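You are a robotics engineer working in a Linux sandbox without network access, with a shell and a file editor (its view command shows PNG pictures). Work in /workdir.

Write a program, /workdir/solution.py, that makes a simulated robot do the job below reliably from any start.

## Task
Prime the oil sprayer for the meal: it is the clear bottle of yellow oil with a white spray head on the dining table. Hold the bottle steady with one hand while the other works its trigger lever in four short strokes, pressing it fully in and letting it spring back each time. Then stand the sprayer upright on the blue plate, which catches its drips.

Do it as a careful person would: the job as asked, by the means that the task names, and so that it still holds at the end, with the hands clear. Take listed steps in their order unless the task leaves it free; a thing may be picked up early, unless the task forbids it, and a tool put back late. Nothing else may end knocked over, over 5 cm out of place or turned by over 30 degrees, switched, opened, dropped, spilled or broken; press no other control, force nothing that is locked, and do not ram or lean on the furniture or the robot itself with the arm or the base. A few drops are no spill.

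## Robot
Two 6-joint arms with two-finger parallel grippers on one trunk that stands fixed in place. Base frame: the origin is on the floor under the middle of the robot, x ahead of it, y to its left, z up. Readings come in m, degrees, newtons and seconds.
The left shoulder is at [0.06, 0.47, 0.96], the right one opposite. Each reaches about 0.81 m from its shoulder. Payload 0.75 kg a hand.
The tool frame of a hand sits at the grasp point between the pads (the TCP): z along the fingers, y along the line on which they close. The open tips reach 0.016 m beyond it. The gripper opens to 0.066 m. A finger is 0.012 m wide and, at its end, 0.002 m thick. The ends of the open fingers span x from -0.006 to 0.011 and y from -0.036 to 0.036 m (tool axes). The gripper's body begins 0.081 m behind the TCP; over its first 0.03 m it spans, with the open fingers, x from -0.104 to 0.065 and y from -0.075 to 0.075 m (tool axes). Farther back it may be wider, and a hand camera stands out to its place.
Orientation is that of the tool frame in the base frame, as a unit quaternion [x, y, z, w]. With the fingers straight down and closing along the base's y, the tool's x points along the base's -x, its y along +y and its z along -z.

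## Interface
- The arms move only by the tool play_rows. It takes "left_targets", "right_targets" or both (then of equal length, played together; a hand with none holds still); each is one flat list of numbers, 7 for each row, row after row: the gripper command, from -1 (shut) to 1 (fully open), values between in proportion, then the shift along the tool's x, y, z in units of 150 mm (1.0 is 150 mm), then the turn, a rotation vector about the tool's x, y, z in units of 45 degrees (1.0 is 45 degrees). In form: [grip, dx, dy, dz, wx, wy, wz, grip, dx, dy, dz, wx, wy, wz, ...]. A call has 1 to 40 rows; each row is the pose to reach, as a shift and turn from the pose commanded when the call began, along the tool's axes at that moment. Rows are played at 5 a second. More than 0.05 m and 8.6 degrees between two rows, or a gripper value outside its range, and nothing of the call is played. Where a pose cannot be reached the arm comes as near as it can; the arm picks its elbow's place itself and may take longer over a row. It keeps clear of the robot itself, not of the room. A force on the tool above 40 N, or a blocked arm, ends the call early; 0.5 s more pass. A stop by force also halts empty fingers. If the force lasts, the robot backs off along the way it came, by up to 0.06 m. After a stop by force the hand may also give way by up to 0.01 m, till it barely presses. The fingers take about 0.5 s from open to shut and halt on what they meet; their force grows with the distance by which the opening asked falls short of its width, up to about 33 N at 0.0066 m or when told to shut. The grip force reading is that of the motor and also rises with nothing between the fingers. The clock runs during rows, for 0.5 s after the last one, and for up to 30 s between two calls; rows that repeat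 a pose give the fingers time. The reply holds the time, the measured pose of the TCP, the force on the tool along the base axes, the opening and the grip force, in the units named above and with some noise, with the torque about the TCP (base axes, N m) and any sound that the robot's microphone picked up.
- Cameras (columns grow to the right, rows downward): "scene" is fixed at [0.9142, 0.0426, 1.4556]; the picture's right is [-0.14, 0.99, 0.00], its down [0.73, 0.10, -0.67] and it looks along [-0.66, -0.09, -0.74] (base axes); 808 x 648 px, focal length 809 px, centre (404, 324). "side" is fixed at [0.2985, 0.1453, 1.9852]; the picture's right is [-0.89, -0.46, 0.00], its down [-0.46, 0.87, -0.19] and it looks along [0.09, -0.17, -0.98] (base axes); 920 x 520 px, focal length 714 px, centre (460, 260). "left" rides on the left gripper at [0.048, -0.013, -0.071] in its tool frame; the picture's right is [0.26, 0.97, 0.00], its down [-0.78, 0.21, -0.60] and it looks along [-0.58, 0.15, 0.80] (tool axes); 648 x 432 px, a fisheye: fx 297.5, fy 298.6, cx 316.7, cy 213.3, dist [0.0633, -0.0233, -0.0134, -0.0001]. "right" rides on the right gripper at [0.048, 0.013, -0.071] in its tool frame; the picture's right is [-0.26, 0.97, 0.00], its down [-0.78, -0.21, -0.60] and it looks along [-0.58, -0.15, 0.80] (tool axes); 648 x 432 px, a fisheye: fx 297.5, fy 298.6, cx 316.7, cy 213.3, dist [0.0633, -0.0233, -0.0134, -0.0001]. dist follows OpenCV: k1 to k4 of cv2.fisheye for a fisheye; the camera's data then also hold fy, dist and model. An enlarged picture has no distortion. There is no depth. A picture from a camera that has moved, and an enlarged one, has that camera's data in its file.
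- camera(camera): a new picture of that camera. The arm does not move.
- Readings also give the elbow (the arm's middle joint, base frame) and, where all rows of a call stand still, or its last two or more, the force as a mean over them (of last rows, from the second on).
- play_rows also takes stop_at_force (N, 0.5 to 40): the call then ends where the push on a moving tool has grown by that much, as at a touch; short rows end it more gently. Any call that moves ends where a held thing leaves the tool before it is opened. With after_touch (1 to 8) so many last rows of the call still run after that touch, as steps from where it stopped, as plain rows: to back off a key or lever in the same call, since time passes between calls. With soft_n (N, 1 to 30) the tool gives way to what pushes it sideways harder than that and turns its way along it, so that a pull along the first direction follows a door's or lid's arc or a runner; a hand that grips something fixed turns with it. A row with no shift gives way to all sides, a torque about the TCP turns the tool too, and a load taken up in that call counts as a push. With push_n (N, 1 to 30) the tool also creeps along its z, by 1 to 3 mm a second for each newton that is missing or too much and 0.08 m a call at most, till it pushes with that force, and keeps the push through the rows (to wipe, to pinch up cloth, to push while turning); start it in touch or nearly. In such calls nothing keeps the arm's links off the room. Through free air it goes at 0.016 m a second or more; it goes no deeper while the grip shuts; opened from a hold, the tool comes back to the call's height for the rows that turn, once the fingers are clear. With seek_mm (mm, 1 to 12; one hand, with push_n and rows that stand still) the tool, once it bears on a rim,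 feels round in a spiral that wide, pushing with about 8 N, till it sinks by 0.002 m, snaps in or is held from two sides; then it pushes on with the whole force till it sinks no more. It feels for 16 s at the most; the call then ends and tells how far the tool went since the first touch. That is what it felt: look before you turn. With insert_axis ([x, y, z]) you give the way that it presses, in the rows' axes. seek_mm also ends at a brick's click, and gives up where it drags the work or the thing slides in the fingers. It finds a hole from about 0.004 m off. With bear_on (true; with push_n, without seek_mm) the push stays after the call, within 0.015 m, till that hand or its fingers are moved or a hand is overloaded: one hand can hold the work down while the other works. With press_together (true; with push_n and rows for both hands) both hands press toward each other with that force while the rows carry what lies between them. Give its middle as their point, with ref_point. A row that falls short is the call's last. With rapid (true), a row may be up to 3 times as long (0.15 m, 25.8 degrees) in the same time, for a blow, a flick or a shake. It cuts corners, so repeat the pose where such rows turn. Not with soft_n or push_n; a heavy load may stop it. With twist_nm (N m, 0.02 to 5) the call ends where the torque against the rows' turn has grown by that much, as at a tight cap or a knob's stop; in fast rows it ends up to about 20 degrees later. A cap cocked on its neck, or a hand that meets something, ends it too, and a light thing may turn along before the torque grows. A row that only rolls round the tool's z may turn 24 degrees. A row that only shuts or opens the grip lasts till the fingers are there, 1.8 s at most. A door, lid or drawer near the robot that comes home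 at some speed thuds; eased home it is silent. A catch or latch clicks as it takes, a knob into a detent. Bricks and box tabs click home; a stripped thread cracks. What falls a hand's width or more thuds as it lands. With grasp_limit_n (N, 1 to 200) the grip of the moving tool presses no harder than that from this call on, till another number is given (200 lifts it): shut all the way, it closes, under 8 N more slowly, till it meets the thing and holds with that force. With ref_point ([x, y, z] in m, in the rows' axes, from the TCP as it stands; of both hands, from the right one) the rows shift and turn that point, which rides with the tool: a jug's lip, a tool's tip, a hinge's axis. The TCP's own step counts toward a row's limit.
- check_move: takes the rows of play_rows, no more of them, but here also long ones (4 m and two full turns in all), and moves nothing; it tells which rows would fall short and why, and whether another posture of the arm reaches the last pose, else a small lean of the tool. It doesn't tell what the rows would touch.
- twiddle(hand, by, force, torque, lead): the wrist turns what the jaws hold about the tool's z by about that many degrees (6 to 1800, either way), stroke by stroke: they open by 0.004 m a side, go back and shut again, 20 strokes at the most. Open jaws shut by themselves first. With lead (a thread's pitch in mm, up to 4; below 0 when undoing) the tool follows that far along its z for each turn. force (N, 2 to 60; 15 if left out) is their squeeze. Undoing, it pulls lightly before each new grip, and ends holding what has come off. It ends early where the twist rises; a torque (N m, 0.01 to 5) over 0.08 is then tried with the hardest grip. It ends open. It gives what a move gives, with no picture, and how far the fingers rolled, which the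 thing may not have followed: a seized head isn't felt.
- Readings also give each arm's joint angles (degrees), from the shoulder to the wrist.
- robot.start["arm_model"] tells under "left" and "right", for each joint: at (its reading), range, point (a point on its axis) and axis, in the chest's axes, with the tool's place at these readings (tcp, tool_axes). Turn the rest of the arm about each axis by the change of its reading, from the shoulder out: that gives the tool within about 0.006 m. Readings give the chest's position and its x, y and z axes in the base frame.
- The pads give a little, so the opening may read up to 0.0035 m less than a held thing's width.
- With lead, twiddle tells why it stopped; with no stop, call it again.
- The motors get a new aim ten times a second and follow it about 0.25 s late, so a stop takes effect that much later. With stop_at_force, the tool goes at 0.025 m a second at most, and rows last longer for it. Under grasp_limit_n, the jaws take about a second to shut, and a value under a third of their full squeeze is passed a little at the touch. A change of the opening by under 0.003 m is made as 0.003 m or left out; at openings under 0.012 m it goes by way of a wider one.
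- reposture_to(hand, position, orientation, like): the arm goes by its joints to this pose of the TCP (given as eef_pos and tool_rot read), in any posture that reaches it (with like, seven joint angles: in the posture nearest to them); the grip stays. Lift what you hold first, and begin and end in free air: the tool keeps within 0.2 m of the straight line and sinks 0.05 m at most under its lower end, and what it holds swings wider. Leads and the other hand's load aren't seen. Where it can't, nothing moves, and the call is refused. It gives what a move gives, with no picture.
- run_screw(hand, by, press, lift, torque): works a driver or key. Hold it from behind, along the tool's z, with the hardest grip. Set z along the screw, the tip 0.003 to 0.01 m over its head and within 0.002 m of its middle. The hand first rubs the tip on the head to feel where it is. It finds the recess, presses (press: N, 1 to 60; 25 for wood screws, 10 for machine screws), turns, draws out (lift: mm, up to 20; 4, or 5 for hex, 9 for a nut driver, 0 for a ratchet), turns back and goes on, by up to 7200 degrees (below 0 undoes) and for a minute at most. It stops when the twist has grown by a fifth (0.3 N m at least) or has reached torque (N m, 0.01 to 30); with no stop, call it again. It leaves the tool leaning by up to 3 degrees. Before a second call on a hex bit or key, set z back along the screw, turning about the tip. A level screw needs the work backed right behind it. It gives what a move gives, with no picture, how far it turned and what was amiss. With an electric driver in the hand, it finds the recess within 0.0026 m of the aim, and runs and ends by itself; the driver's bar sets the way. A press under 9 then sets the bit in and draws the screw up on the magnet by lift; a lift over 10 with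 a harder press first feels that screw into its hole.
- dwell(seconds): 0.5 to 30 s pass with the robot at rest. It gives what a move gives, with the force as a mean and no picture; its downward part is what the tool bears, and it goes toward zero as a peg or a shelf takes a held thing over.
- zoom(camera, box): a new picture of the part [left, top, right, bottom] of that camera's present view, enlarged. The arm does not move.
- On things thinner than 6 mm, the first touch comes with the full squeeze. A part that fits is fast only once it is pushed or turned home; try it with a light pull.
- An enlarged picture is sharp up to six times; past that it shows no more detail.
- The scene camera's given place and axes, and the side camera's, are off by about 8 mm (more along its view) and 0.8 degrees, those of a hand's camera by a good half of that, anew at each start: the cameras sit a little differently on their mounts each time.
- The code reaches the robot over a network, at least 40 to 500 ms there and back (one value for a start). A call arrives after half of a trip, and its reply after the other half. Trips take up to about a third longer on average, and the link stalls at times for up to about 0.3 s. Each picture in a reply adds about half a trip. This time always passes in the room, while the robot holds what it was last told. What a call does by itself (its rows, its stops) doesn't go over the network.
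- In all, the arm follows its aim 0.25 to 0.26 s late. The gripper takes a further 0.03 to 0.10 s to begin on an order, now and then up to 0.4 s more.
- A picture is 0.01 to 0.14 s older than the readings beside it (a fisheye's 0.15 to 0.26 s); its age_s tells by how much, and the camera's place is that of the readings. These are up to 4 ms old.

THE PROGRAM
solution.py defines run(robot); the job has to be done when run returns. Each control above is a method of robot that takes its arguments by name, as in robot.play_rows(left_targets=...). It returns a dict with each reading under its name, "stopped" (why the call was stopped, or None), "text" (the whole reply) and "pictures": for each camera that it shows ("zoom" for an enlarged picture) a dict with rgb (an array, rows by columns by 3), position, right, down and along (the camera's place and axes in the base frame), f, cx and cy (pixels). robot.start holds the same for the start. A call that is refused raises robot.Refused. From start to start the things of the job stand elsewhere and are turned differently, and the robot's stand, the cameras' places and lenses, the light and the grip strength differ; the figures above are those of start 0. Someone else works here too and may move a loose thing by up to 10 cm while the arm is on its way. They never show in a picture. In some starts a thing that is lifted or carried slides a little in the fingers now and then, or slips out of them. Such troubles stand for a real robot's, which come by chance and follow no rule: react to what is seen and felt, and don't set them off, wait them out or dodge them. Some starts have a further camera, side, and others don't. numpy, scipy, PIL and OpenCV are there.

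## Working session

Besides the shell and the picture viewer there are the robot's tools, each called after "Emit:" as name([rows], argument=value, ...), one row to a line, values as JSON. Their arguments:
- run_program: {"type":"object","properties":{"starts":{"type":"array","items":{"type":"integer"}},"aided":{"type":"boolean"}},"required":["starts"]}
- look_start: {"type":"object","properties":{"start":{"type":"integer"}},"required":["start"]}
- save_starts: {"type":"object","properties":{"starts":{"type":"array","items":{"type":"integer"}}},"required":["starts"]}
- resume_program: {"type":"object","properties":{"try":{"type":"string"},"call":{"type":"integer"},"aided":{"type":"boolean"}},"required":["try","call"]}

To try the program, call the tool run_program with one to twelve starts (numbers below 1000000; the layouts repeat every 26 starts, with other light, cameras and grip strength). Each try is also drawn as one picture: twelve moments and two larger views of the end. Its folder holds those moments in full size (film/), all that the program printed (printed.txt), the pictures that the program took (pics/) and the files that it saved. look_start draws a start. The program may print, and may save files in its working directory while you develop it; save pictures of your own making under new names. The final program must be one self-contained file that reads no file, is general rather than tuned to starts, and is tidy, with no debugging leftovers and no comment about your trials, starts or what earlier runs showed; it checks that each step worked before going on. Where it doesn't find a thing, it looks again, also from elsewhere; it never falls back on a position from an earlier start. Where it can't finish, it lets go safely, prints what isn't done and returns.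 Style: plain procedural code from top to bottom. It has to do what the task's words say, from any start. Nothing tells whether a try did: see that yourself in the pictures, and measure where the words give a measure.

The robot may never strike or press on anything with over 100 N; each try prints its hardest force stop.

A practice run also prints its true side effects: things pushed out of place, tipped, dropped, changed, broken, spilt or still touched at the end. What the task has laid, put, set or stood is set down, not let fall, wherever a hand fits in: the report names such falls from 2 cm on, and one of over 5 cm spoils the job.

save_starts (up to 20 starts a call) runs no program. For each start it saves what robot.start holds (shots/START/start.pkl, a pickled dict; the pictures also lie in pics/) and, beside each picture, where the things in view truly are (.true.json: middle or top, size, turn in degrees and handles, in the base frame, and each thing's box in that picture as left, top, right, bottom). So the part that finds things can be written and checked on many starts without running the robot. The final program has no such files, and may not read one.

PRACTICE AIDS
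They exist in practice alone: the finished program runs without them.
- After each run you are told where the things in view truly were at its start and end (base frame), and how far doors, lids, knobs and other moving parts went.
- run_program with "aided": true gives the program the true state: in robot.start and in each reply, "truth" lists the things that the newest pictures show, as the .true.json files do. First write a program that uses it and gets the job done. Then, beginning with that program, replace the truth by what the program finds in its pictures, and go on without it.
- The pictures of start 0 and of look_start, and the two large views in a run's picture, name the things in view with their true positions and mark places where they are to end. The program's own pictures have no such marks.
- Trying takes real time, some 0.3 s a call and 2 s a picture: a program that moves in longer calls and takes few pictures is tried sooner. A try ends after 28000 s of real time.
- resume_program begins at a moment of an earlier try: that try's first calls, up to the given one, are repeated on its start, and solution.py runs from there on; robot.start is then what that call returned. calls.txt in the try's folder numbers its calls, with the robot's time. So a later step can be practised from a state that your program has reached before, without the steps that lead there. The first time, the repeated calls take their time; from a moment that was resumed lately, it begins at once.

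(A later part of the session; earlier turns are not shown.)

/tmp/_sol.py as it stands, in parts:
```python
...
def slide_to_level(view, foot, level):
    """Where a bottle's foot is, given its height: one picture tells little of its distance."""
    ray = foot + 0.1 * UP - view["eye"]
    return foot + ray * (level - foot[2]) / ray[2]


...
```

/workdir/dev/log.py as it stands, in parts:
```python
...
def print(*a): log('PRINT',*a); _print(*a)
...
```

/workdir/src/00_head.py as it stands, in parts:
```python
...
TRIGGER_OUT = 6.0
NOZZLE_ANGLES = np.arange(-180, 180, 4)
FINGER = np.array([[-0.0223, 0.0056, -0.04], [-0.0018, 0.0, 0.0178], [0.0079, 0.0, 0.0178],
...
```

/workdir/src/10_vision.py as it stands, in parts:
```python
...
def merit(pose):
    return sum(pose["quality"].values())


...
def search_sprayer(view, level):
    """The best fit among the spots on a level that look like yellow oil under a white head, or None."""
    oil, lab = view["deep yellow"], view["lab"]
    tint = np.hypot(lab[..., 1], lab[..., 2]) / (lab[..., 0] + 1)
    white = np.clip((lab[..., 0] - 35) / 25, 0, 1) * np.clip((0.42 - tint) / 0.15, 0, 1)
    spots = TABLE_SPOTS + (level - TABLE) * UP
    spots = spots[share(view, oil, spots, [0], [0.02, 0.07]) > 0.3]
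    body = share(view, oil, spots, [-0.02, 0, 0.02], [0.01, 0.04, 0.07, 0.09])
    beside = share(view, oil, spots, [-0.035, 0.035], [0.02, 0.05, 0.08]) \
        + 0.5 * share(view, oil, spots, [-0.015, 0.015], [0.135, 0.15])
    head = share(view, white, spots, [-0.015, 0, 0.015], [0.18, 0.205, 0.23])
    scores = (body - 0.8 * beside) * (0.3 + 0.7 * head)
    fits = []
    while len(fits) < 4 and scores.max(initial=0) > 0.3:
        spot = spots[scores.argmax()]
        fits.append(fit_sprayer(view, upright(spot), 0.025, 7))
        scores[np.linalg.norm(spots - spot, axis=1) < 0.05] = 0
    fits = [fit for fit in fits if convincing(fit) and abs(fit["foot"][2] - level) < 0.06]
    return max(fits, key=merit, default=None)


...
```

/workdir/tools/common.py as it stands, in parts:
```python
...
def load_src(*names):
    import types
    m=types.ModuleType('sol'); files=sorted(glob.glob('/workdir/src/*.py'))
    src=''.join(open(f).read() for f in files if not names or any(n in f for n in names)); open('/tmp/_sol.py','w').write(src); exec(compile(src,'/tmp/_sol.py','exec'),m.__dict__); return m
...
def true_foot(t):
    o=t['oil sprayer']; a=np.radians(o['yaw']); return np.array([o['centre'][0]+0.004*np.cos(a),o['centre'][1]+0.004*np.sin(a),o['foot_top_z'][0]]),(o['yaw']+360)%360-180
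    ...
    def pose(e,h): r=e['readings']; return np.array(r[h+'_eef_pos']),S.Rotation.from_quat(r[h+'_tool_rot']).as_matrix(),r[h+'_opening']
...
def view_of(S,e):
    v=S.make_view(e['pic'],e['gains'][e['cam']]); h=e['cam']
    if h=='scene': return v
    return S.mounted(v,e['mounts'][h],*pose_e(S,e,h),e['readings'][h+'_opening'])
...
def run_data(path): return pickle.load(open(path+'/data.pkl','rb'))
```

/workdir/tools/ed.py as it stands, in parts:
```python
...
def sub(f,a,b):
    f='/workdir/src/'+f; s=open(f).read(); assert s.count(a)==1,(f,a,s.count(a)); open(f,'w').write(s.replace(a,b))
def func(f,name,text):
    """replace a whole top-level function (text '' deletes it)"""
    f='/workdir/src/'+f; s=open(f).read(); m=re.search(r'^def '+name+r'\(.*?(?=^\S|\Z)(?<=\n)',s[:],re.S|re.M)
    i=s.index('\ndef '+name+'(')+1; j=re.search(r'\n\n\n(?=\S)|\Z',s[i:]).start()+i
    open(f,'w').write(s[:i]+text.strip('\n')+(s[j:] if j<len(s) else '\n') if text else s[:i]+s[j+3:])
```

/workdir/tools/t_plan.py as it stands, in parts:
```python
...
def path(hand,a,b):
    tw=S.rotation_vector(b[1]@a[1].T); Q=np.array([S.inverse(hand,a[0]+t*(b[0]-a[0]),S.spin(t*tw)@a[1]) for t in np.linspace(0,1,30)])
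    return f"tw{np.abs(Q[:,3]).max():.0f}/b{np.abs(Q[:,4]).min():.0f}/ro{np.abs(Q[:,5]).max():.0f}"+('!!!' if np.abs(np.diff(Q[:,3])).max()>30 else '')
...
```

```bash
cd /workdir; cat dev/log.py; cat tools/ed.py tools/st.py tools/lg.sh tools/build.sh
```

```text
# ======== dev logging
import pickle, time as _time, traceback
np.set_printoptions(suppress=True,linewidth=200)
LOG=open('log.txt','w'); DATA=[]; TRUTH={}; STACK=[]
_print=print
def log(*a): LOG.write('  '*len(STACK)+' '.join(map(str,a))+'\n'); LOG.flush()
def print(*a): log('PRINT',*a); _print(*a)
def tr():
    o=TRUTH.get('oil sprayer')
    if not o: return ''
    a=np.radians(o['yaw']); return f"[true ({o['centre'][0]+0.004*np.cos(a):.3f},{o['centre'][1]+0.004*np.sin(a):.3f},{o['foot_top_z'][0]:.3f}) nz {wrap(o['yaw']+180):.0f} tilt {o.get('tilt')} trig {TRUTH.get('oil sprayer trigger',{}).get('now')}]"
_call=call; NCALL=[0]
def call(job,name,**k):
    r=_call(job,name,**k); NCALL[0]+=1
    TRUTH.update({t['name']:t for t in r.get('truth',[])})
    if r.get('stopped'): log('STOPPED',name,r['stopped'],'|',r.get('text','')[:300])
    if name=='camera':
        DATA.append(dict(n=NCALL[0],tag='/'.join(STACK),cam=k['camera'],pic=r['pictures'][k['camera']],readings={a:b for a,b in job.readings.items() if a not in('pictures','arm_model')},truth=dict(TRUTH),held=getattr(job,'held',None),holder=getattr(job,'holder',None),gains=job.gains,mounts=job.mounts))
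    else:
        t=r.get('text','')
        for l in t.split('\n'):
            if 'out of reach' in l: log('REACH',l)
        if 'sound' in t.lower() or 'microphone' in t.lower(): log('SOUND',[l for l in t.split('\n') if 'sound' in l.lower() or 'microphone' in l.lower()])
    return r
def _wrap(name,after=None):
    f=globals()[name]
    def g(*a,**k):
        log(f'>{name} #{NCALL[0]}',*[np.round(x,3) if isinstance(x,(np.ndarray,float)) else x for x in a if isinstance(x,(str,int,float,np.ndarray,np.integer))]); STACK.append(name)
        try: r=f(*a,**k)
        except Trouble as e: raise
        finally: STACK.pop()
        if after: log(f'<{name}',after(r,*a))
        return r
    globals()[name]=g
def _after(name,after):
    f=globals()[name]
    def g(*a,**k):
        r=f(*a,**k); log(name,after(r,*a,**k)); return r
    globals()[name]=g
def ps(p): return 'None' if p is None else f"foot {np.round(p['foot'],4)} lean {np.round(np.degrees(p['axes'][:2,2]),1)} nz {azimuth(p['axes'][:,0]):.1f} q {({k:round(v,2) for k,v in p.get('quality',{}).items()})}"
def hs(job,h): return f"{h[0]} {np.round(job.readings[h+'_eef_pos'],3)} F{np.round(job.readings[h+'_force']).astype(int)} o{job.readings[h+'_opening']}"
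def inh(job): 
    a=job.held['axes']; return f"grip point in tool {np.round((job.held['foot']+GRASP_HEIGHT*a[:,2])*1e3,1)} axis {np.round(np.degrees(a[:,2]),1)} nozzle {np.degrees(np.arctan2(a[1,0],a[2,0])):.1f}"
_after('drive',lambda r,job,h,g,*a,**k:f"{hs(job,h)} err {np.round(-pose_error(job,h,g)[0]*1e3,1)} {np.round(-np.degrees(pose_error(job,h,g)[1]),1)} t{job.readings['t']} {tr()}")
_after('travel',lambda r,job,h,g,*a:f"{hs(job,h)} err {np.round(-pose_error(job,h,forward(h,g))[0]*1e3,1)} q{job.readings[h+'_joint angles']} t{job.readings['t']}")
_after('set_grip',lambda r,job,h,g:f"{hs(job,h)} {tr()}")
_after('search_sprayer',lambda r,*a:ps(r))
_fit=fit_sprayer
def fit_sprayer(*a):
    r=_fit(*a)
    if 'survey' not in STACK: log('fit',ps(r))
    return r
_after('search_plate',lambda r,*a:f"{np.round(r[0],3)} {r[1]:.2f} true {TRUTH.get('side plate',{}).get('centre')}")
_after('plan_grasp',lambda r,*a:str(r))
_after('trigger_angle',lambda r,job:f"{r} {inh(job)} {tr()} push {job.push:.1f} F {[np.round(np.linalg.norm(job.readings[h+'_force'])) .item() for h in SIDE]} o{job.readings[job.holder+'_opening']} c{job.clarity:.2f}")
_mh=measure_hold
def measure_hold(job,**k):
    r=_mh(job,**k)
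    if 'prime' not in STACK: log('hold',inh(job),f"c{job.clarity:.2f} z{held_foot(job)[2]:.3f}",tr())
    return r
_dr=drive; JOINTS=[]
def drive(job,h,g,*a,**k):
    q0=joints_of(job,h); trim=job.trim[h].copy(); r=_dr(job,h,g,*a,**k)
    JOINTS.append(dict(hand=h,q0=q0,goal=inverse(h,*g),q=joints_of(job,h),trim=trim,holder=job.holder==h,tag='/'.join(STACK)))
    return r

_wrap('survey',lambda s,job:'None' if not s else f"foot {np.round(s.foot,3)} nz {s.nozzle} plate {np.round(s.plate,3)} obst {len(s.obstacles)} {tr()}")
_wrap('grasp',lambda r,job,*a:f"{inh(job)} shift {np.round(job.shift,3)} {tr()}")
_wrap('approach_trigger',lambda r,*a:np.round(r[0],4))
for n in ('carry','prime','set_down','withdraw','stroke'): _wrap(n)
_run=run
def run(robot):
    TRUTH.update({t['name']:t for t in robot.start.get('truth',[])}); t0=_time.process_time()
    try: _run(robot)
    except Exception as e: log(traceback.format_exc()); _print('EXC',repr(e)[:200])
    log('END calls',NCALL[0],'cpu',round(_time.process_time()-t0,1),tr())
    pickle.dump(DATA,open('data.pkl','wb')); pickle.dump(JOINTS,open('joints.pkl','wb'))
import re
def sub(f,a,b):
    f='/workdir/src/'+f; s=open(f).read(); assert s.count(a)==1,(f,a,s.count(a)); open(f,'w').write(s.replace(a,b))
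def func(f,name,text):
    """replace a whole top-level function (text '' deletes it)"""
    f='/workdir/src/'+f; s=open(f).read(); m=re.search(r'^def '+name+r'\(.*?(?=^\S|\Z)(?<=\n)',s[:],re.S|re.M)
    i=s.index('\ndef '+name+'(')+1; j=re.search(r'\n\n\n(?=\S)|\Z',s[i:]).start()+i
    open(f,'w').write(s[:i]+text.strip('\n')+(s[j:] if j<len(s) else '\n') if text else s[:i]+s[j+3:])
# compact view of the strokes in a run's log
import sys,re
for r in sys.argv[1:]:
    print('==',r)
    for l in open(f'/workdir/runs/{r}/log.txt'):
        l=l.strip()
        if l.startswith('trigger_angle'):
            m=re.match(r'trigger_angle (\S+) grip point in tool \[(.*?)\] axis \[(.*?)\] nozzle (\S+) \[true \(.*?,.*?,(.*?)\) nz \S+ tilt (\S+) trig (\S+)\] (.*)',l)
            if m: print(f"  true {m[7]:5s} seen {m[1]:6s} tilt {m[6]} z {m[5]} grip {m[2]} ax {' '.join(m[3].split()[1:])} nz {m[4]} {m[8]}")
            else: print('  ',l[:150])
        elif l.startswith(('TROUBLE','STOPPED','PRINT','REACH')): print('  ',l[:150])
#!/bin/bash
# lg.sh run_dir from-pattern [width]
sed -n "/$2/,\$p" /workdir/runs/$1/log.txt | sed '/^Traceback/,/^END/d' | cut -c1-${3:-260}
#!/bin/bash
cd /workdir; cat src/*.py "$@" > solution.py; python3 -m py_compile solution.py && wc -l solution.py
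```

```bash
cd /workdir; python tools/st.py 025_start0 025_start13 025_start24 025_start25; ls runs | tail -20
```

```text
== 025_start0
  true -0.0  seen -0.25  tilt 2 z 0.789 grip -0.3  0.3 -0.6 ax -0.6 -15.1 nz 81.9 push 8.0 F [7.0, 5.0] o0.0578 c1.46
  true 8.9   seen 8.5    tilt 1 z 0.791 grip -0.4  0.1 -0.7 ax -0.8 -15.9 nz 82.0 push 8.0 F [13.0, 13.0] o0.0576 c1.52
  true 9.7   seen 10.0   tilt 2 z 0.791 grip -0.5  0.1 -1.  ax -1.4 -16.1 nz 82.5 push 10.8 F [20.0, 12.0] o0.0576 c1.43
  true 13.4  seen 13.25  tilt 3 z 0.791 grip -1.  -0.3 -1.6 ax -2.6 -16.2 nz 83.6 push 14.0 F [15.0, 13.0] o0.0576 c1.50
  true 17.3  seen 17.0   tilt 4 z 0.790 grip -1.4 -0.5 -2.  ax -3.7 -16.2 nz 83.7 push 16.8 F [11.0, 24.0] o0.0575 c1.41
  true 18.2  seen 17.25  tilt 5 z 0.791 grip -1.5 -0.5 -2.  ax -4. -16. nz 82.9 push 18.8 F [15.0, 25.0] o0.0575 c1.43
  true 19.9  seen 19.5   tilt 5 z 0.791 grip -1.5 -0.6 -2.1 ax -4.2 -16.1 nz 82.9 push 20.8 F [18.0, 19.0] o0.0576 c1.50
  true -0.0  seen -3.75  tilt 4 z 0.790 grip -1.6 -0.5 -2.1 ax -4.3 -16.4 nz 82.5 push 20.8 F [6.0, 12.0] o0.0575 c1.47
  true 20.0  seen 19.5   tilt 5 z 0.794 grip -1.6 -0.7 -2.3 ax -4.6 -16.3 nz 82.4 push 20.8 F [34.0, 30.0] o0.0576 c1.41
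  true -0.0  seen -3.5   tilt 4 z 0.791 grip -1.7 -0.6 -2.3 ax -4.6 -17.3 nz 83.0 push 20.8 F [15.0, 6.0] o0.0576 c1.48
  true 20.0  seen 19.25  tilt 6 z 0.793 grip -1.7 -0.8 -2.5 ax -4.8 -17.4 nz 82.4 push 20.8 F [18.0, 22.0] o0.0576 c1.46
   STOPPED play_rows stopped in row 4 (left hand): the force on the tool passed its limit at 40 N (the readings are from after the stop); the commanded p
  true 4.3   seen -0.25  tilt 6 z 0.790 grip -1.6 -0.7 -2.7 ax -4.8 -17.6 nz 81.7 push 22.8 F [4.0, 7.0] o0.0576 c1.42
   PRINT Starting again: the trigger does not go fully in
  true -0.0  seen 1.75   tilt 1 z 0.795 grip -0.6  0.1 -0.1 ax -0.4 -15.1 nz 93.4 push 8.0 F [4.0, 7.0] o0.0571 c1.42
  true 9.0   seen 9.25   tilt 1 z 0.797 grip -0.6  0.1  0.1 ax -0.4 -14.9 nz 93.1 push 8.0 F [18.0, 14.0] o0.0571 c1.33
  true 11.4  seen 11.5   tilt 1 z 0.798 grip -0.6 -0.   0.1 ax -0.5 -14.3 nz 93.5 push 10.6 F [5.0, 16.0] o0.0571 c1.41
  true 12.6  seen 13.25  tilt 1 z 0.797 grip -0.7 -0.   0.1 ax -0.7 -14.1 nz 94.1 push 13.3 F [37.0, 12.0] o0.0571 c1.41
  true 16.8  seen 17.5   tilt 2 z 0.798 grip -0.7 -0.   0.1 ax -1.1 -13.5 nz 94.7 push 16.0 F [18.0, 18.0] o0.0571 c1.45
  true 18.1  seen 18.75  tilt 2 z 0.797 grip -0.8 -0.1  0.  ax -1.2 -13.5 nz 95.0 push 18.0 F [27.0, 26.0] o0.0571 c1.41
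  true 19.9  seen 20.5   tilt 2 z 0.797 grip -0.9 -0.1 -0.  ax -1.5 -13.3 nz 95.3 push 20.0 F [24.0, 22.0] o0.0571 c1.41
  true -0.0  seen 2.25   tilt 2 z 0.795 grip -1.  -0.1 -0.  ax -1.7 -13.4 nz 95.2 push 20.0 F [15.0, 6.0] o0.0571 c1.44
  true 20.0  seen 20.75  tilt 4 z 0.798 grip -1.1 -0.1  0.1 ax -2. -11.2 nz 93.2 push 20.0 F [34.0, 28.0] o0.0575 c1.45
  true -0.0  seen 1.0    tilt 3 z 0.796 grip -1.2 -0.1  0.1 ax -2.1 -12.4 nz 93.6 push 20.0 F [4.0, 6.0] o0.0573 c1.45
   PRINT The sprayer is primed and stands on the blue plate.
== 025_start13
   PRINT Starting again: the sprayer is not where it was
   PRINT Starting again: the sprayer is not where it was
   PRINT Starting again: the sprayer is not where it was
   PRINT Starting again: the sprayer is not where it was
   PRINT Starting again: the sprayer is not where it was
   PRINT Starting again: the sprayer is not where it was
   PRINT Starting again: the sprayer is not where it was
  true -0.0  seen 0.0    tilt 1 z 0.797 grip  0.5 -0.1  1.3 ax 0. -16.2 nz -97.8 push 8.0 F [4.0, 6.0] o0.0585 c1.07
  true 9.1   seen 8.5    tilt 2 z 0.797 grip  0.4 -0.1  1.4 ax -0. -15.5 nz -96.6 push 8.0 F [13.0, 5.0] o0.0585 c1.11
  true 11.7  seen 11.0   tilt 2 z 0.797 grip  0.3 -0.1  1.5 ax -0. -15.2 nz -95.9 push 10.8 F [15.0, 14.0] o0.0585 c1.18
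  true 16.0  seen 15.5   tilt 2 z 0.797 grip  0.2 -0.1  1.3 ax -0. -15.1 nz -96.1 push 13.7 F [17.0, 17.0] o0.0585 c1.12
  true 18.8  seen 18.25  tilt 3 z 0.797 grip  0.2 -0.1  1.4 ax -0. -14.6 nz -96.0 push 15.7 F [18.0, 20.0] o0.0585 c1.15
  true 20.0  seen 19.75  tilt 3 z 0.797 grip  0.2 -0.   1.4 ax 0. -14.3 nz -96.1 push 17.7 F [19.0, 23.0] o0.0585 c1.16
  true -0.0  seen 1.5    tilt 3 z 0.797 grip  0.1 -0.1  1.3 ax 0.1 -15. nz -96.3 push 17.7 F [3.0, 6.0] o0.0585 c1.16
  true 20.0  seen 19.25  tilt 5 z 0.796 grip 0.3 0.1 2.1 ax 0.4 -11.8 nz -96.5 push 17.7 F [23.0, 21.0] o0.0585 c1.24
  true 20.0  seen 19.0   tilt 5 z 0.796 grip 0.2 0.1 2.  ax 0.7 -11.6 nz -96.6 push 19.7 F [25.0, 31.0] o0.0585 c1.18
  true 20.0  seen 19.25  tilt 6 z 0.796 grip -0.   0.2  2.  ax 1.1 -11.5 nz -96.5 push 21.7 F [20.0, 28.0] o0.0585 c1.19
  true 20.0  seen 19.5   tilt 6 z 0.796 grip -0.4  0.3  1.9 ax 1.8 -11.2 nz -96.5 push 23.7 F [23.0, 31.0] o0.0587 c1.27
  true -0.0  seen -1.25  tilt 5 z 0.796 grip -0.3  0.3  1.8 ax 2.3 -12.8 nz -97.5 push 23.7 F [5.0, 12.0] o0.0587 c1.08
  true 20.0  seen 19.5   tilt 7 z 0.797 grip -0.9  0.5  2.  ax 2.3 -11. nz -97.3 push 23.7 F [27.0, 30.0] o0.0587 c1.18
  true -0.0  seen -1.75  tilt 6 z 0.796 grip -0.5  0.4  1.7 ax 2.8 -12.7 nz -97.3 push 23.7 F [5.0, 15.0] o0.0587 c1.16
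  true 20.0  seen 19.75  tilt 8 z 0.796 grip -1.3  0.6  2.2 ax 2.5 -10.8 nz -97.8 push 23.7 F [31.0, 30.0] o0.0587 c1.19
  true -0.0  seen -0.75  tilt 7 z 0.795 grip -0.6  0.4  1.8 ax 2.8 -11.5 nz -97.4 push 23.7 F [6.0, 9.0] o0.0587 c1.12
   PRINT The sprayer is primed and stands on the blue plate.
== 025_start24
   PRINT Starting again: the bottle is not between the fingers
   PRINT Starting again: the sprayer is not where it was
   PRINT Starting again: the bottle is not between the fingers
   PRINT Starting again: the bottle is not between the fingers
  true -0.0  seen 0.5    tilt 2 z 0.788 grip -1.1  0.1 -1.1 ax -0.5 -14.7 nz 88.3 push 8.0 F [1.0, 5.0] o0.057 c1.54
  true 5.7   seen 6.5    tilt 2 z 0.790 grip -1.1  0.1 -1.  ax -0.5 -14.7 nz 89.3 push 8.0 F [4.0, 14.0] o0.057 c1.50
  true 8.2   seen 9.75   tilt 2 z 0.790 grip -1.1  0.  -1.  ax -0.5 -14.7 nz 89.7 push 11.2 F [12.0, 13.0] o0.057 c1.51
  true 11.5  seen 12.75  tilt 2 z 0.791 grip -1.1  0.1 -1.  ax -0.5 -14.7 nz 89.9 push 14.7 F [27.0, 21.0] o0.057 c1.50
  true 15.0  seen 15.5   tilt 3 z 0.791 grip -1.7 -0.3 -1.4 ax -1.7 -14.6 nz 90.5 push 17.9 F [32.0, 19.0] o0.0572 c1.45
  true 17.4  seen 18.25  tilt 3 z 0.791 grip -1.7 -0.3 -1.4 ax -1.9 -14.6 nz 90.9 push 20.3 F [30.0, 21.0] o0.057 c1.51
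  true 19.4  seen 20.25  tilt 3 z 0.792 grip -1.9 -0.4 -1.5 ax -2.3 -14.5 nz 91.4 push 22.3 F [25.0, 26.0] o0.0572 c1.50
  true -0.0  seen 3.0    tilt 3 z 0.789 grip -2.  -0.3 -1.6 ax -2.6 -14.8 nz 91.5 push 22.3 F [9.0, 5.0] o0.0572 c1.46
  true 20.0  seen 20.75  tilt 4 z 0.790 grip -2.  -0.4 -1.6 ax -2.8 -13.7 nz 91.5 push 22.3 F [31.0, 26.0] o0.0572 c1.50
  true -0.0  seen 2.75   tilt 4 z 0.788 grip -2.  -0.3 -1.6 ax -2.8 -13.9 nz 91.3 push 22.3 F [8.0, 5.0] o0.0572 c1.51
  true 20.0  seen 20.75  tilt 4 z 0.791 grip -2.  -0.4 -1.6 ax -2.9 -13.5 nz 91.4 push 22.3 F [30.0, 26.0] o0.0572 c1.50
  true -0.0  seen 2.75   tilt 4 z 0.789 grip -2.  -0.3 -1.7 ax -2.9 -13.9 nz 91.3 push 22.3 F [12.0, 6.0] o0.0572 c1.49
  true 20.0  seen 20.75  tilt 4 z 0.790 grip -2.  -0.4 -1.7 ax -3. -13.7 nz 91.5 push 22.3 F [24.0, 24.0] o0.0572 c1.49
  true -0.0  seen 2.75   tilt 4 z 0.788 grip -1.9 -0.3 -1.8 ax -3.1 -14.3 nz 91.5 push 22.3 F [11.0, 5.0] o0.0572 c1.44
   PRINT The sprayer is primed and stands on the blue plate.
== 025_start25
   PRINT Starting again: the sprayer is not where it was
   STOPPED play_rows stopped in row 5 (right hand): the held thing left the tool; the commanded pose is now the measured one | t: 82.9
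   PRINT Starting again: a move of the right hand was stopped: stopped in row 5 (right hand): the held thing left the tool; the commanded pose is now the
   PRINT Starting again: the sprayer is not where it was
  true -0.0  seen 0.5    tilt 1 z 0.791 grip  1.3  0.1 -2.  ax -0.9 -14.2 nz 93.8 push 8.0 F [2.0, 5.0] o0.0565 c1.52
  true 18.1  seen 18.75  tilt 2 z 0.792 grip  1.4  0.1 -2.  ax -1. -13.5 nz 94.4 push 8.0 F [8.0, 7.0] o0.0565 c1.36
  true 20.0  seen 20.5   tilt 2 z 0.793 grip  1.5  0.1 -2.1 ax -1. -13.2 nz 94.6 push 10.0 F [15.0, 11.0] o0.0565 c1.37
  true -0.0  seen 2.0    tilt 3 z 0.791 grip  1.5  0.1 -2.  ax -1. -13.3 nz 94.3 push 10.0 F [2.0, 9.0] o0.0565 c1.35
  true 20.0  seen 20.5   tilt 2 z 0.794 grip  1.4  0.1 -2.  ax -1. -13. nz 94.6 push 10.0 F [11.0, 16.0] o0.0565 c1.36
  true -0.0  seen 2.5    tilt 3 z 0.792 grip  1.6  0.1 -2.  ax -1. -13.1 nz 94.4 push 10.0 F [8.0, 4.0] o0.0565 c1.36
  true 19.8  seen 20.25  tilt 3 z 0.793 grip  1.4  0.1 -2.1 ax -1.1 -12.6 nz 94.5 push 10.0 F [12.0, 10.0] o0.0565 c1.41
  true -0.0  seen 2.0    tilt 3 z 0.792 grip  1.4  0.1 -2.  ax -1.1 -12.6 nz 94.2 push 10.0 F [4.0, 4.0] o0.0565 c1.35
  true 20.0  seen 20.5   tilt 3 z 0.793 grip  1.4  0.1 -2.1 ax -1.2 -12. nz 94.4 push 10.0 F [6.0, 9.0] o0.0565 c1.41
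  true -0.0  seen 2.25   tilt 4 z 0.789 grip  3.9  0.2 -2.5 ax -0. -11.9 nz 93.0 push 10.0 F [9.0, 5.0] o0.0563 c1.37
   PRINT The sprayer is primed and stands on the blue plate.
020_start0
020_start3
020_start8
021_start0
021_start10
021_start12
021_start24
021_start25
021_start4
021_start6
021_start8
022_start25
023_start25
024_start25
025_start0
025_start10
025_start12
025_start13
025_start24
025_start25
```

```bash
cd /workdir; cat tools/t_fit.py; cat tools/t_search.py; cat tools/common.py; cat tools/hv.py
```

```text
import sys,time; sys.path.insert(0,'/workdir/tools')
from common import *
from multiprocessing import Pool
S=load_src(); T=[t for t in pickle.load(open('/workdir/exp/testset.pkl','rb')) if t['name'] not in('021_start12:12','025_start12:20','025_start12:21')]
def one(k):
    t=T[k%len(T)]; e=t['e']; v=view_of(S,e); ref=t['ref']; rng=np.random.default_rng(k); u=lambda *a:rng.uniform(-1,1,len(a))*a
    mid=ref['foot']+0.11*ref['axes'][:,2]
    if t['kind']=='first':
        kind='first'; ax=S.spin(np.radians(u(2,2,0)))@S.turn('z',S.azimuth(ref['axes'][:,0])); mid=mid+u(.035,.035,.02); reach=(.06,7)
    elif e['holder']==e['cam']:
        kind='slid'; _,tool=pose_e(S,e,e['cam']); a=u(10,8); ax=S.spin(np.radians(a[0])*tool[:,1]+np.radians(a[1])*tool[:,2])@ref['axes']; mid=mid+ref['axes'][:,2]*rng.uniform(0,.025)+u(.003,.003,0); reach=((.01,.01,.03),14)
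    else:
        kind='near'; ax=S.spin(np.radians(u(2,2,0)))@ref['axes']; mid=mid+u(.005,.005,.005); reach=(.011,4)
    t0=time.process_time(); p=S.fit_sprayer(v,{'foot':mid-0.11*ax[:,2],'axes':ax,'pressed':0.0},*reach); dt=time.process_time()-t0
    d=np.array([p['foot']+h*p['axes'][:,2]-ref['foot']-h*ref['axes'][:,2] for h in(.09,.2)]); f=S.unit(ref['foot']+.11*ref['axes'][:,2]-v['eye'])
    dep=np.abs(d@f).max(); lat=np.linalg.norm(d-np.outer(d@f,f),axis=1).max(); sc=np.linalg.norm(ref['foot']+.11*ref['axes'][:,2]-v['eye'])
    ok=(lat<0.03*sc+.001 and dep<0.07*sc+.002) or S.merit(p)>S.merit(ref)+.03
    return t['name'],kind,ok,S.convincing(p),round(lat*1e3,1),round(dep*1e3,1),{k:round(x,2) for k,x in p['quality'].items()},round(S.merit(ref),2),dt
with Pool(2) as p: R=p.map(one,range(len(T)*int(sys.argv[1] if len(sys.argv)>1 else 1)))
for kind in('first','near','slid'):
    r=[x for x in R if x[1]==kind]; print(kind,len(r),'good',sum(x[2] and x[3] for x in r),'right but rejected',sum(x[2] and not x[3] for x in r),'wrong rejected',sum(not x[2] and not x[3] for x in r),'WRONG accepted',sum(not x[2] and x[3] for x in r),'cpu',round(np.mean([x[-1] for x in r]),2))
for x in R:
    if not(x[2] and x[3]): print(*x[:-1])
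import sys,time; sys.path.insert(0,'/workdir/tools')
from common import *
from multiprocessing import Pool
S=load_src(); np.set_printoptions(suppress=True)
runs=[r for r in sorted(glob.glob('/workdir/runs/0*')) if int(os.path.basename(r)[:3])>=int(sys.argv[1]) and os.path.exists(r+'/data.pkl')]
def one(r):
    out=[]; n=0
    for i,e in enumerate(run_data(r)):
        if not isinstance(e,dict) or 'mounts' not in e or 'survey' not in e['tag'] or 'oil sprayer' not in e['truth']: continue
        n+=1
        if n>12 and n%5: continue
        v=view_of(S,e); f,nz=true_foot(e['truth']); fits=[]; _f=S.fit_sprayer
        S.fit_sprayer=lambda *a:(fits.append(_f(*a)),fits[-1])[1]
        S.search_sprayer(v,f[2] if e['holder'] else .75); S.fit_sprayer=_f
        tilt=e['truth']['oil sprayer'].get('tilt',0)
        for p in fits:
            d=np.linalg.norm((S.slide_to_level(v,p['foot'],f[2])-f)[:2])
            sc=S.pose_scores(v,p['foot'][None],p['axes'][:,2][None],2)[0]
            out.append((os.path.basename(r)+':'+str(i),e['cam'],d<.06 and tilt<20,round(d,3),p['quality'].get('oil',0),p['quality'].get('head',0),sc,p['foot'][2]-f[2],S.convincing(p)))
    return out
with Pool(2) as p: R=sum(p.map(one,runs),[])
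for ok in(True,False):
    A=np.array([x[4:7] for x in R if x[2]==ok]); print(ok,len(A),'accepted',sum(x[8] for x in R if x[2]==ok)); print(np.round(np.percentile(np.c_[A,A[:,0]+A[:,1]],[0,5,25,50,75,95,100],axis=0).T,2))
for x in R:
    if (not x[2] and x[4]+x[5]>.8) or (x[2] and x[4]+x[5]<.85): print(*x[:4],np.round(x[4:8],2))
import pickle,json,numpy as np,cv2,glob,os
def load_start(i):
    s=pickle.load(open(f'/workdir/shots/{i}/start.pkl','rb')); t={}
    for c in s['pictures']:
        for th in json.load(open(f'/workdir/shots/{i}/pics/000_{c}.true.json'))['things']: t[th['name']]=th
    return s,t
def load_pic(path):
    p=json.load(open(path[:-4]+'.json')); p={k:(np.array(v) if isinstance(v,list) else v) for k,v in p.items()}
    p['rgb']=cv2.imread(path)[:,:,::-1].copy(); return p
def proj(p,X):
    d=np.asarray(X,float)-p['position']; x,y,z=d@p['right'],d@p['down'],d@p['along']
    if p.get('model')=='fisheye':
        r=np.hypot(x,y)+1e-12; t=np.arctan2(r,z); k=p['dist']; td=t*(1+k[0]*t**2+k[1]*t**4+k[2]*t**6+k[3]*t**8)
        return np.stack([p['cx']+p['f']*td*x/r,p['cy']+p['fy']*td*y/r],-1)
    z=np.maximum(z,1e-3)
    return np.stack([p['cx']+p['f']*x/z,p['cy']+p.get('fy',p['f'])*y/z],-1)
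def montage(ims,cols,path):
    h,w=ims[0].shape[:2]; ims=[cv2.resize(i,(w,h)) if i.shape[:2]!=(h,w) else i for i in ims]
    while len(ims)%cols: ims.append(np.zeros_like(ims[0]))
    cv2.imwrite(path,np.vstack([np.hstack(ims[r:r+cols]) for r in range(0,len(ims),cols)]))
def wire(im,pic,O,taz,R=np.eye(3),col=(0,0,255),s=1):
    a=np.radians(taz); n=np.array([np.cos(a),np.sin(a),0]); m=np.array([-n[1],n[0],0]); th=np.linspace(0,2*np.pi,60)
    def dr(P): cv2.polylines(im,[np.round(((proj(pic,O+P@R.T)+0.5)*s-0.5)*8).astype(np.int32)],False,col,1,cv2.LINE_AA,3)
    for r,z in ((0.027,0.006),(0.027,0.095),(0.0225,0.135),(0.0235,0.172),(0.0235,0.232)): dr(np.stack([r*np.cos(th),r*np.sin(th),0*th+z],1))
    for seg in ([(0.031,0,0.22),(0.046,0,0.18),(0.051,0,0.166)],[(0,.009,.24),(.038,.009,.24),(.038,-.009,.24),(0,-.009,.24)]): dr(np.array([q[0]*n+q[1]*m+[0,0,q[2]] for q in seg]))
def load_src(*names):
    import types
    m=types.ModuleType('sol'); files=sorted(glob.glob('/workdir/src/*.py'))
    src=''.join(open(f).read() for f in files if not names or any(n in f for n in names)); open('/tmp/_sol.py','w').write(src); exec(compile(src,'/tmp/_sol.py','exec'),m.__dict__); return m
def draw(S,view,pose,names=('oil','head','nozzle','trigger'),s=1,im=None):
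    if im is None: im=cv2.resize((view['rgb'][:,:,::-1]*255).astype(np.uint8),None,fx=s,fy=s,interpolation=cv2.INTER_CUBIC)
    for n in names:
        P,_=S.placed_outline(view,pose,n)
        if len(P):
            for uv,ok in zip(S.project(view,P),S.in_sight(view,P)): cv2.circle(im,tuple(np.round(((uv+0.5)*s-0.5)*8).astype(int).tolist()),8,(0,0,255) if ok else (255,0,0),-1,cv2.LINE_AA,3)
    return im
def true_foot(t):
    o=t['oil sprayer']; a=np.radians(o['yaw']); return np.array([o['centre'][0]+0.004*np.cos(a),o['centre'][1]+0.004*np.sin(a),o['foot_top_z'][0]]),(o['yaw']+360)%360-180
def collected():
    out={}
    for f in sorted(glob.glob('/workdir/runs/00[89]_start*/data.pkl')):
        d=pickle.load(open(f,'rb'))
        if len(d)>5: out[int(f.split('start')[1].split('/')[0])]={(e['tag'],e['cam']):e for e in d}
    return dict(sorted(out.items()))
def views_of(S,d):
    """calibrated views for one collected start"""
    gains={c:S.colour_gains(d['start',c]['pic']['rgb']) for c in('left','right','scene')}; mounts={}; V={}
    def pose(e,h): r=e['readings']; return np.array(r[h+'_eef_pos']),S.Rotation.from_quat(r[h+'_tool_rot']).as_matrix(),r[h+'_opening']
    for h in('left','right'): mounts[h]=S.calibrate_mount(S.make_view(d['start',h]['pic'],gains[h]),*pose(d['start',h],h))
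    for (tag,c),e in d.items():
        v=S.make_view(e['pic'],gains[c]); V[tag,c]=v if c=='scene' else S.mounted(v,mounts[c],*pose(e,c))
    return V
def view_of(S,e):
    v=S.make_view(e['pic'],e['gains'][e['cam']]); h=e['cam']
    if h=='scene': return v
    return S.mounted(v,e['mounts'][h],*pose_e(S,e,h),e['readings'][h+'_opening'])
def pose_e(S,e,h): r=e['readings']; return np.array(r[h+'_eef_pos']),S.Rotation.from_quat(r[h+'_tool_rot']).as_matrix()
def run_data(path): return pickle.load(open(path+'/data.pkl','rb'))
# hv.py run:idx ... : hand pictures with the fit from the program's state (true pose if not held)
import sys; sys.path.insert(0,'/workdir/tools')
from common import *
S=load_src(); ims=[]; np.set_printoptions(suppress=True)
for a in sys.argv[1:]:
    r,i=a.split(':'); e=run_data('/workdir/runs/'+r)[int(i)]; v=view_of(S,e); f,nz=true_foot(e['truth'])
    p0=e.get('guess') or S.upright(f,nz)
    if e['holder']==e['cam']:
        tcp,tool=pose_e(S,e,e['cam']); p0={'foot':tcp+tool@e['held']['foot'],'axes':tool@e['held']['axes'],'pressed':0.0}
    p=S.fit_sprayer(v,p0,0.03); print(a,e['tag'],np.round(p['foot']-f,3),np.round(np.degrees(p['axes'][:2,2]),1),{k:round(x,2) for k,x in p['quality'].items()})
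    im=draw(S,v,p,('oil','head')); cv2.putText(im,a,(5,425),0,.5,(0,255,0),1); ims.append(im)
montage(ims,min(3,len(ims)),'/tmp/a.png')
```

```bash
cd /workdir; cat > /tmp/e.py <<'EOF'
import sys; sys.path.insert(0,'/workdir/tools')
from ed import *
func('10_vision.py','convincing','''
def convincing(pose, least):
    return merit(pose) > least and pose["quality"].get("oil", 0) > least - 1.65
''')
sub('10_vision.py','if convincing(fit) and','if convincing(fit, FAR_MERIT) and')
sub('00_head.py','NOZZLE_ANGLES =','NEAR_MERIT, FAR_MERIT = 1.8, 2.1\nNOZZLE_ANGLES =')
EOF
python /tmp/e.py
cat > tools/t_search.py <<'EOF'
import sys,time; sys.path.insert(0,'/workdir/tools')
from common import *
from multiprocessing import Pool
S=load_src(); np.set_printoptions(suppress=True)
runs=[r for r in sorted(glob.glob('/workdir/runs/0*')) if int(os.path.basename(r)[:3])>=int(sys.argv[1]) and os.path.exists(r+'/data.pkl')]
def one(r):
    out=[]; n=0
    for i,e in enumerate(run_data(r)):
        if not isinstance(e,dict) or 'mounts' not in e or 'survey' not in e['tag'] or 'oil sprayer' not in e['truth']: continue
        n+=1
        if n>9 and n%7: continue
        v=view_of(S,e); f,nz=true_foot(e['truth']); fits=[]; _f=S.fit_sprayer
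        S.fit_sprayer=lambda *a:(fits.append(_f(*a)),fits[-1])[1]
        best=S.search_sprayer(v,f[2] if e['holder'] else .75); S.fit_sprayer=_f
        tilt=e['truth']['oil sprayer'].get('tilt',0)
        for p in fits:
            d=np.linalg.norm((S.slide_to_level(v,p['foot'],f[2])-f)[:2]); q=p['quality']
            out.append((os.path.basename(r)+':'+str(i),e['cam'],d<(.04 if e['cam']=='scene' else .09) and tilt<20,round(d,3),q.get('oil',0),q.get('head',0),q['match'],S.merit(p),p['foot'][2]-f[2],p is best))
        if not fits: out.append((os.path.basename(r)+':'+str(i),e['cam'],None))
    return out
with Pool(2) as p: R=sum(p.map(one,runs),[])
pickle.dump(R,open('/tmp/search.pkl','wb'))
for cam in ('scene','hand'):
  for ok in(True,False):
    X=[x for x in R if x[2] is not None and x[2]==ok and (x[1]=='scene')==(cam=='scene')]
    A=np.array([x[3:8] for x in X]); print(cam,ok,len(A),'chosen',sum(x[-1] for x in X)); print(np.round(np.percentile(A,[0,5,25,50,75,95,100],axis=0).T,2))
for x in R:
    if x[2] is not None and not x[2] and x[-1]: print('FALSE',*x[:4],np.round(x[4:9],2))
names={x[0] for x in R if x[1]=='scene'}; print('scene pics',len(names),'missed',sorted(n for n in names if not any(x[0]==n and x[2] and x[-1] for x in R)))
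EOF
export OMP_NUM_THREADS=1 OPENBLAS_NUM_THREADS=1; time python tools/t_search.py 17
```

```text
scene True 85 chosen 36
[[0.   0.   0.   0.02 0.03 0.03 0.04]
 [0.31 0.42 0.75 0.86 0.89 0.94 0.94]
 [0.35 0.43 0.61 0.66 0.79 0.84 0.86]
 [1.24 1.38 1.61 1.66 1.78 1.86 1.87]
 [2.   2.22 3.03 3.2  3.36 3.53 3.54]]
scene False 22 chosen 0
[[0.04 0.07 0.24 0.26 0.28 0.44 0.46]
 [0.18 0.2  0.21 0.28 0.32 0.52 0.53]
 [0.09 0.09 0.19 0.3  0.39 0.43 0.47]
 [0.58 0.58 0.69 0.8  0.84 0.92 1.23]
 [1.07 1.07 1.23 1.43 1.51 1.52 1.98]]
hand True 98 chosen 46
[[0.01 0.02 0.02 0.04 0.06 0.07 0.08]
 [0.42 0.63 0.77 0.86 0.9  0.91 0.92]
 [0.41 0.45 0.53 0.59 0.73 0.81 0.84]
 [1.15 1.39 1.6  1.64 1.68 1.75 1.77]
 [2.16 2.62 2.92 3.14 3.23 3.43 3.5 ]]
hand False 80 chosen 5
[[0.07 0.1  0.12 0.18 0.24 0.41 0.46]
 [0.17 0.24 0.37 0.41 0.48 0.66 0.68]
 [0.14 0.24 0.32 0.39 0.49 0.59 0.62]
 [0.62 0.7  0.84 0.9  1.01 1.3  1.41]
 [1.28 1.35 1.61 1.73 1.91 2.52 2.58]]
FALSE 025_start10:10 right False 0.112 [ 0.68  0.57  1.29  2.54 -0.  ]
FALSE 025_start10:14 right False 0.103 [0.63 0.54 1.41 2.58 0.04]
FALSE 025_start10:22 right False 0.103 [0.66 0.53 1.4  2.58 0.04]
FALSE 025_start10:49 right False 0.111 [ 0.68  0.57  1.3   2.54 -0.  ]
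FALSE 025_start12:94 right False 0.114 [0.68 0.22 1.29 2.18 0.03]
scene pics 47 missed ['021_start4:24', '021_start8:24', '021_start8:27', '025_start10:13', '025_start10:40', '025_start10:9', '025_start12:110', '025_start12:38', '025_start12:62', '025_start12:86', '025_start13:57']
real	1m10.951s
user	1m55.792s
sys	0m5.696s
```

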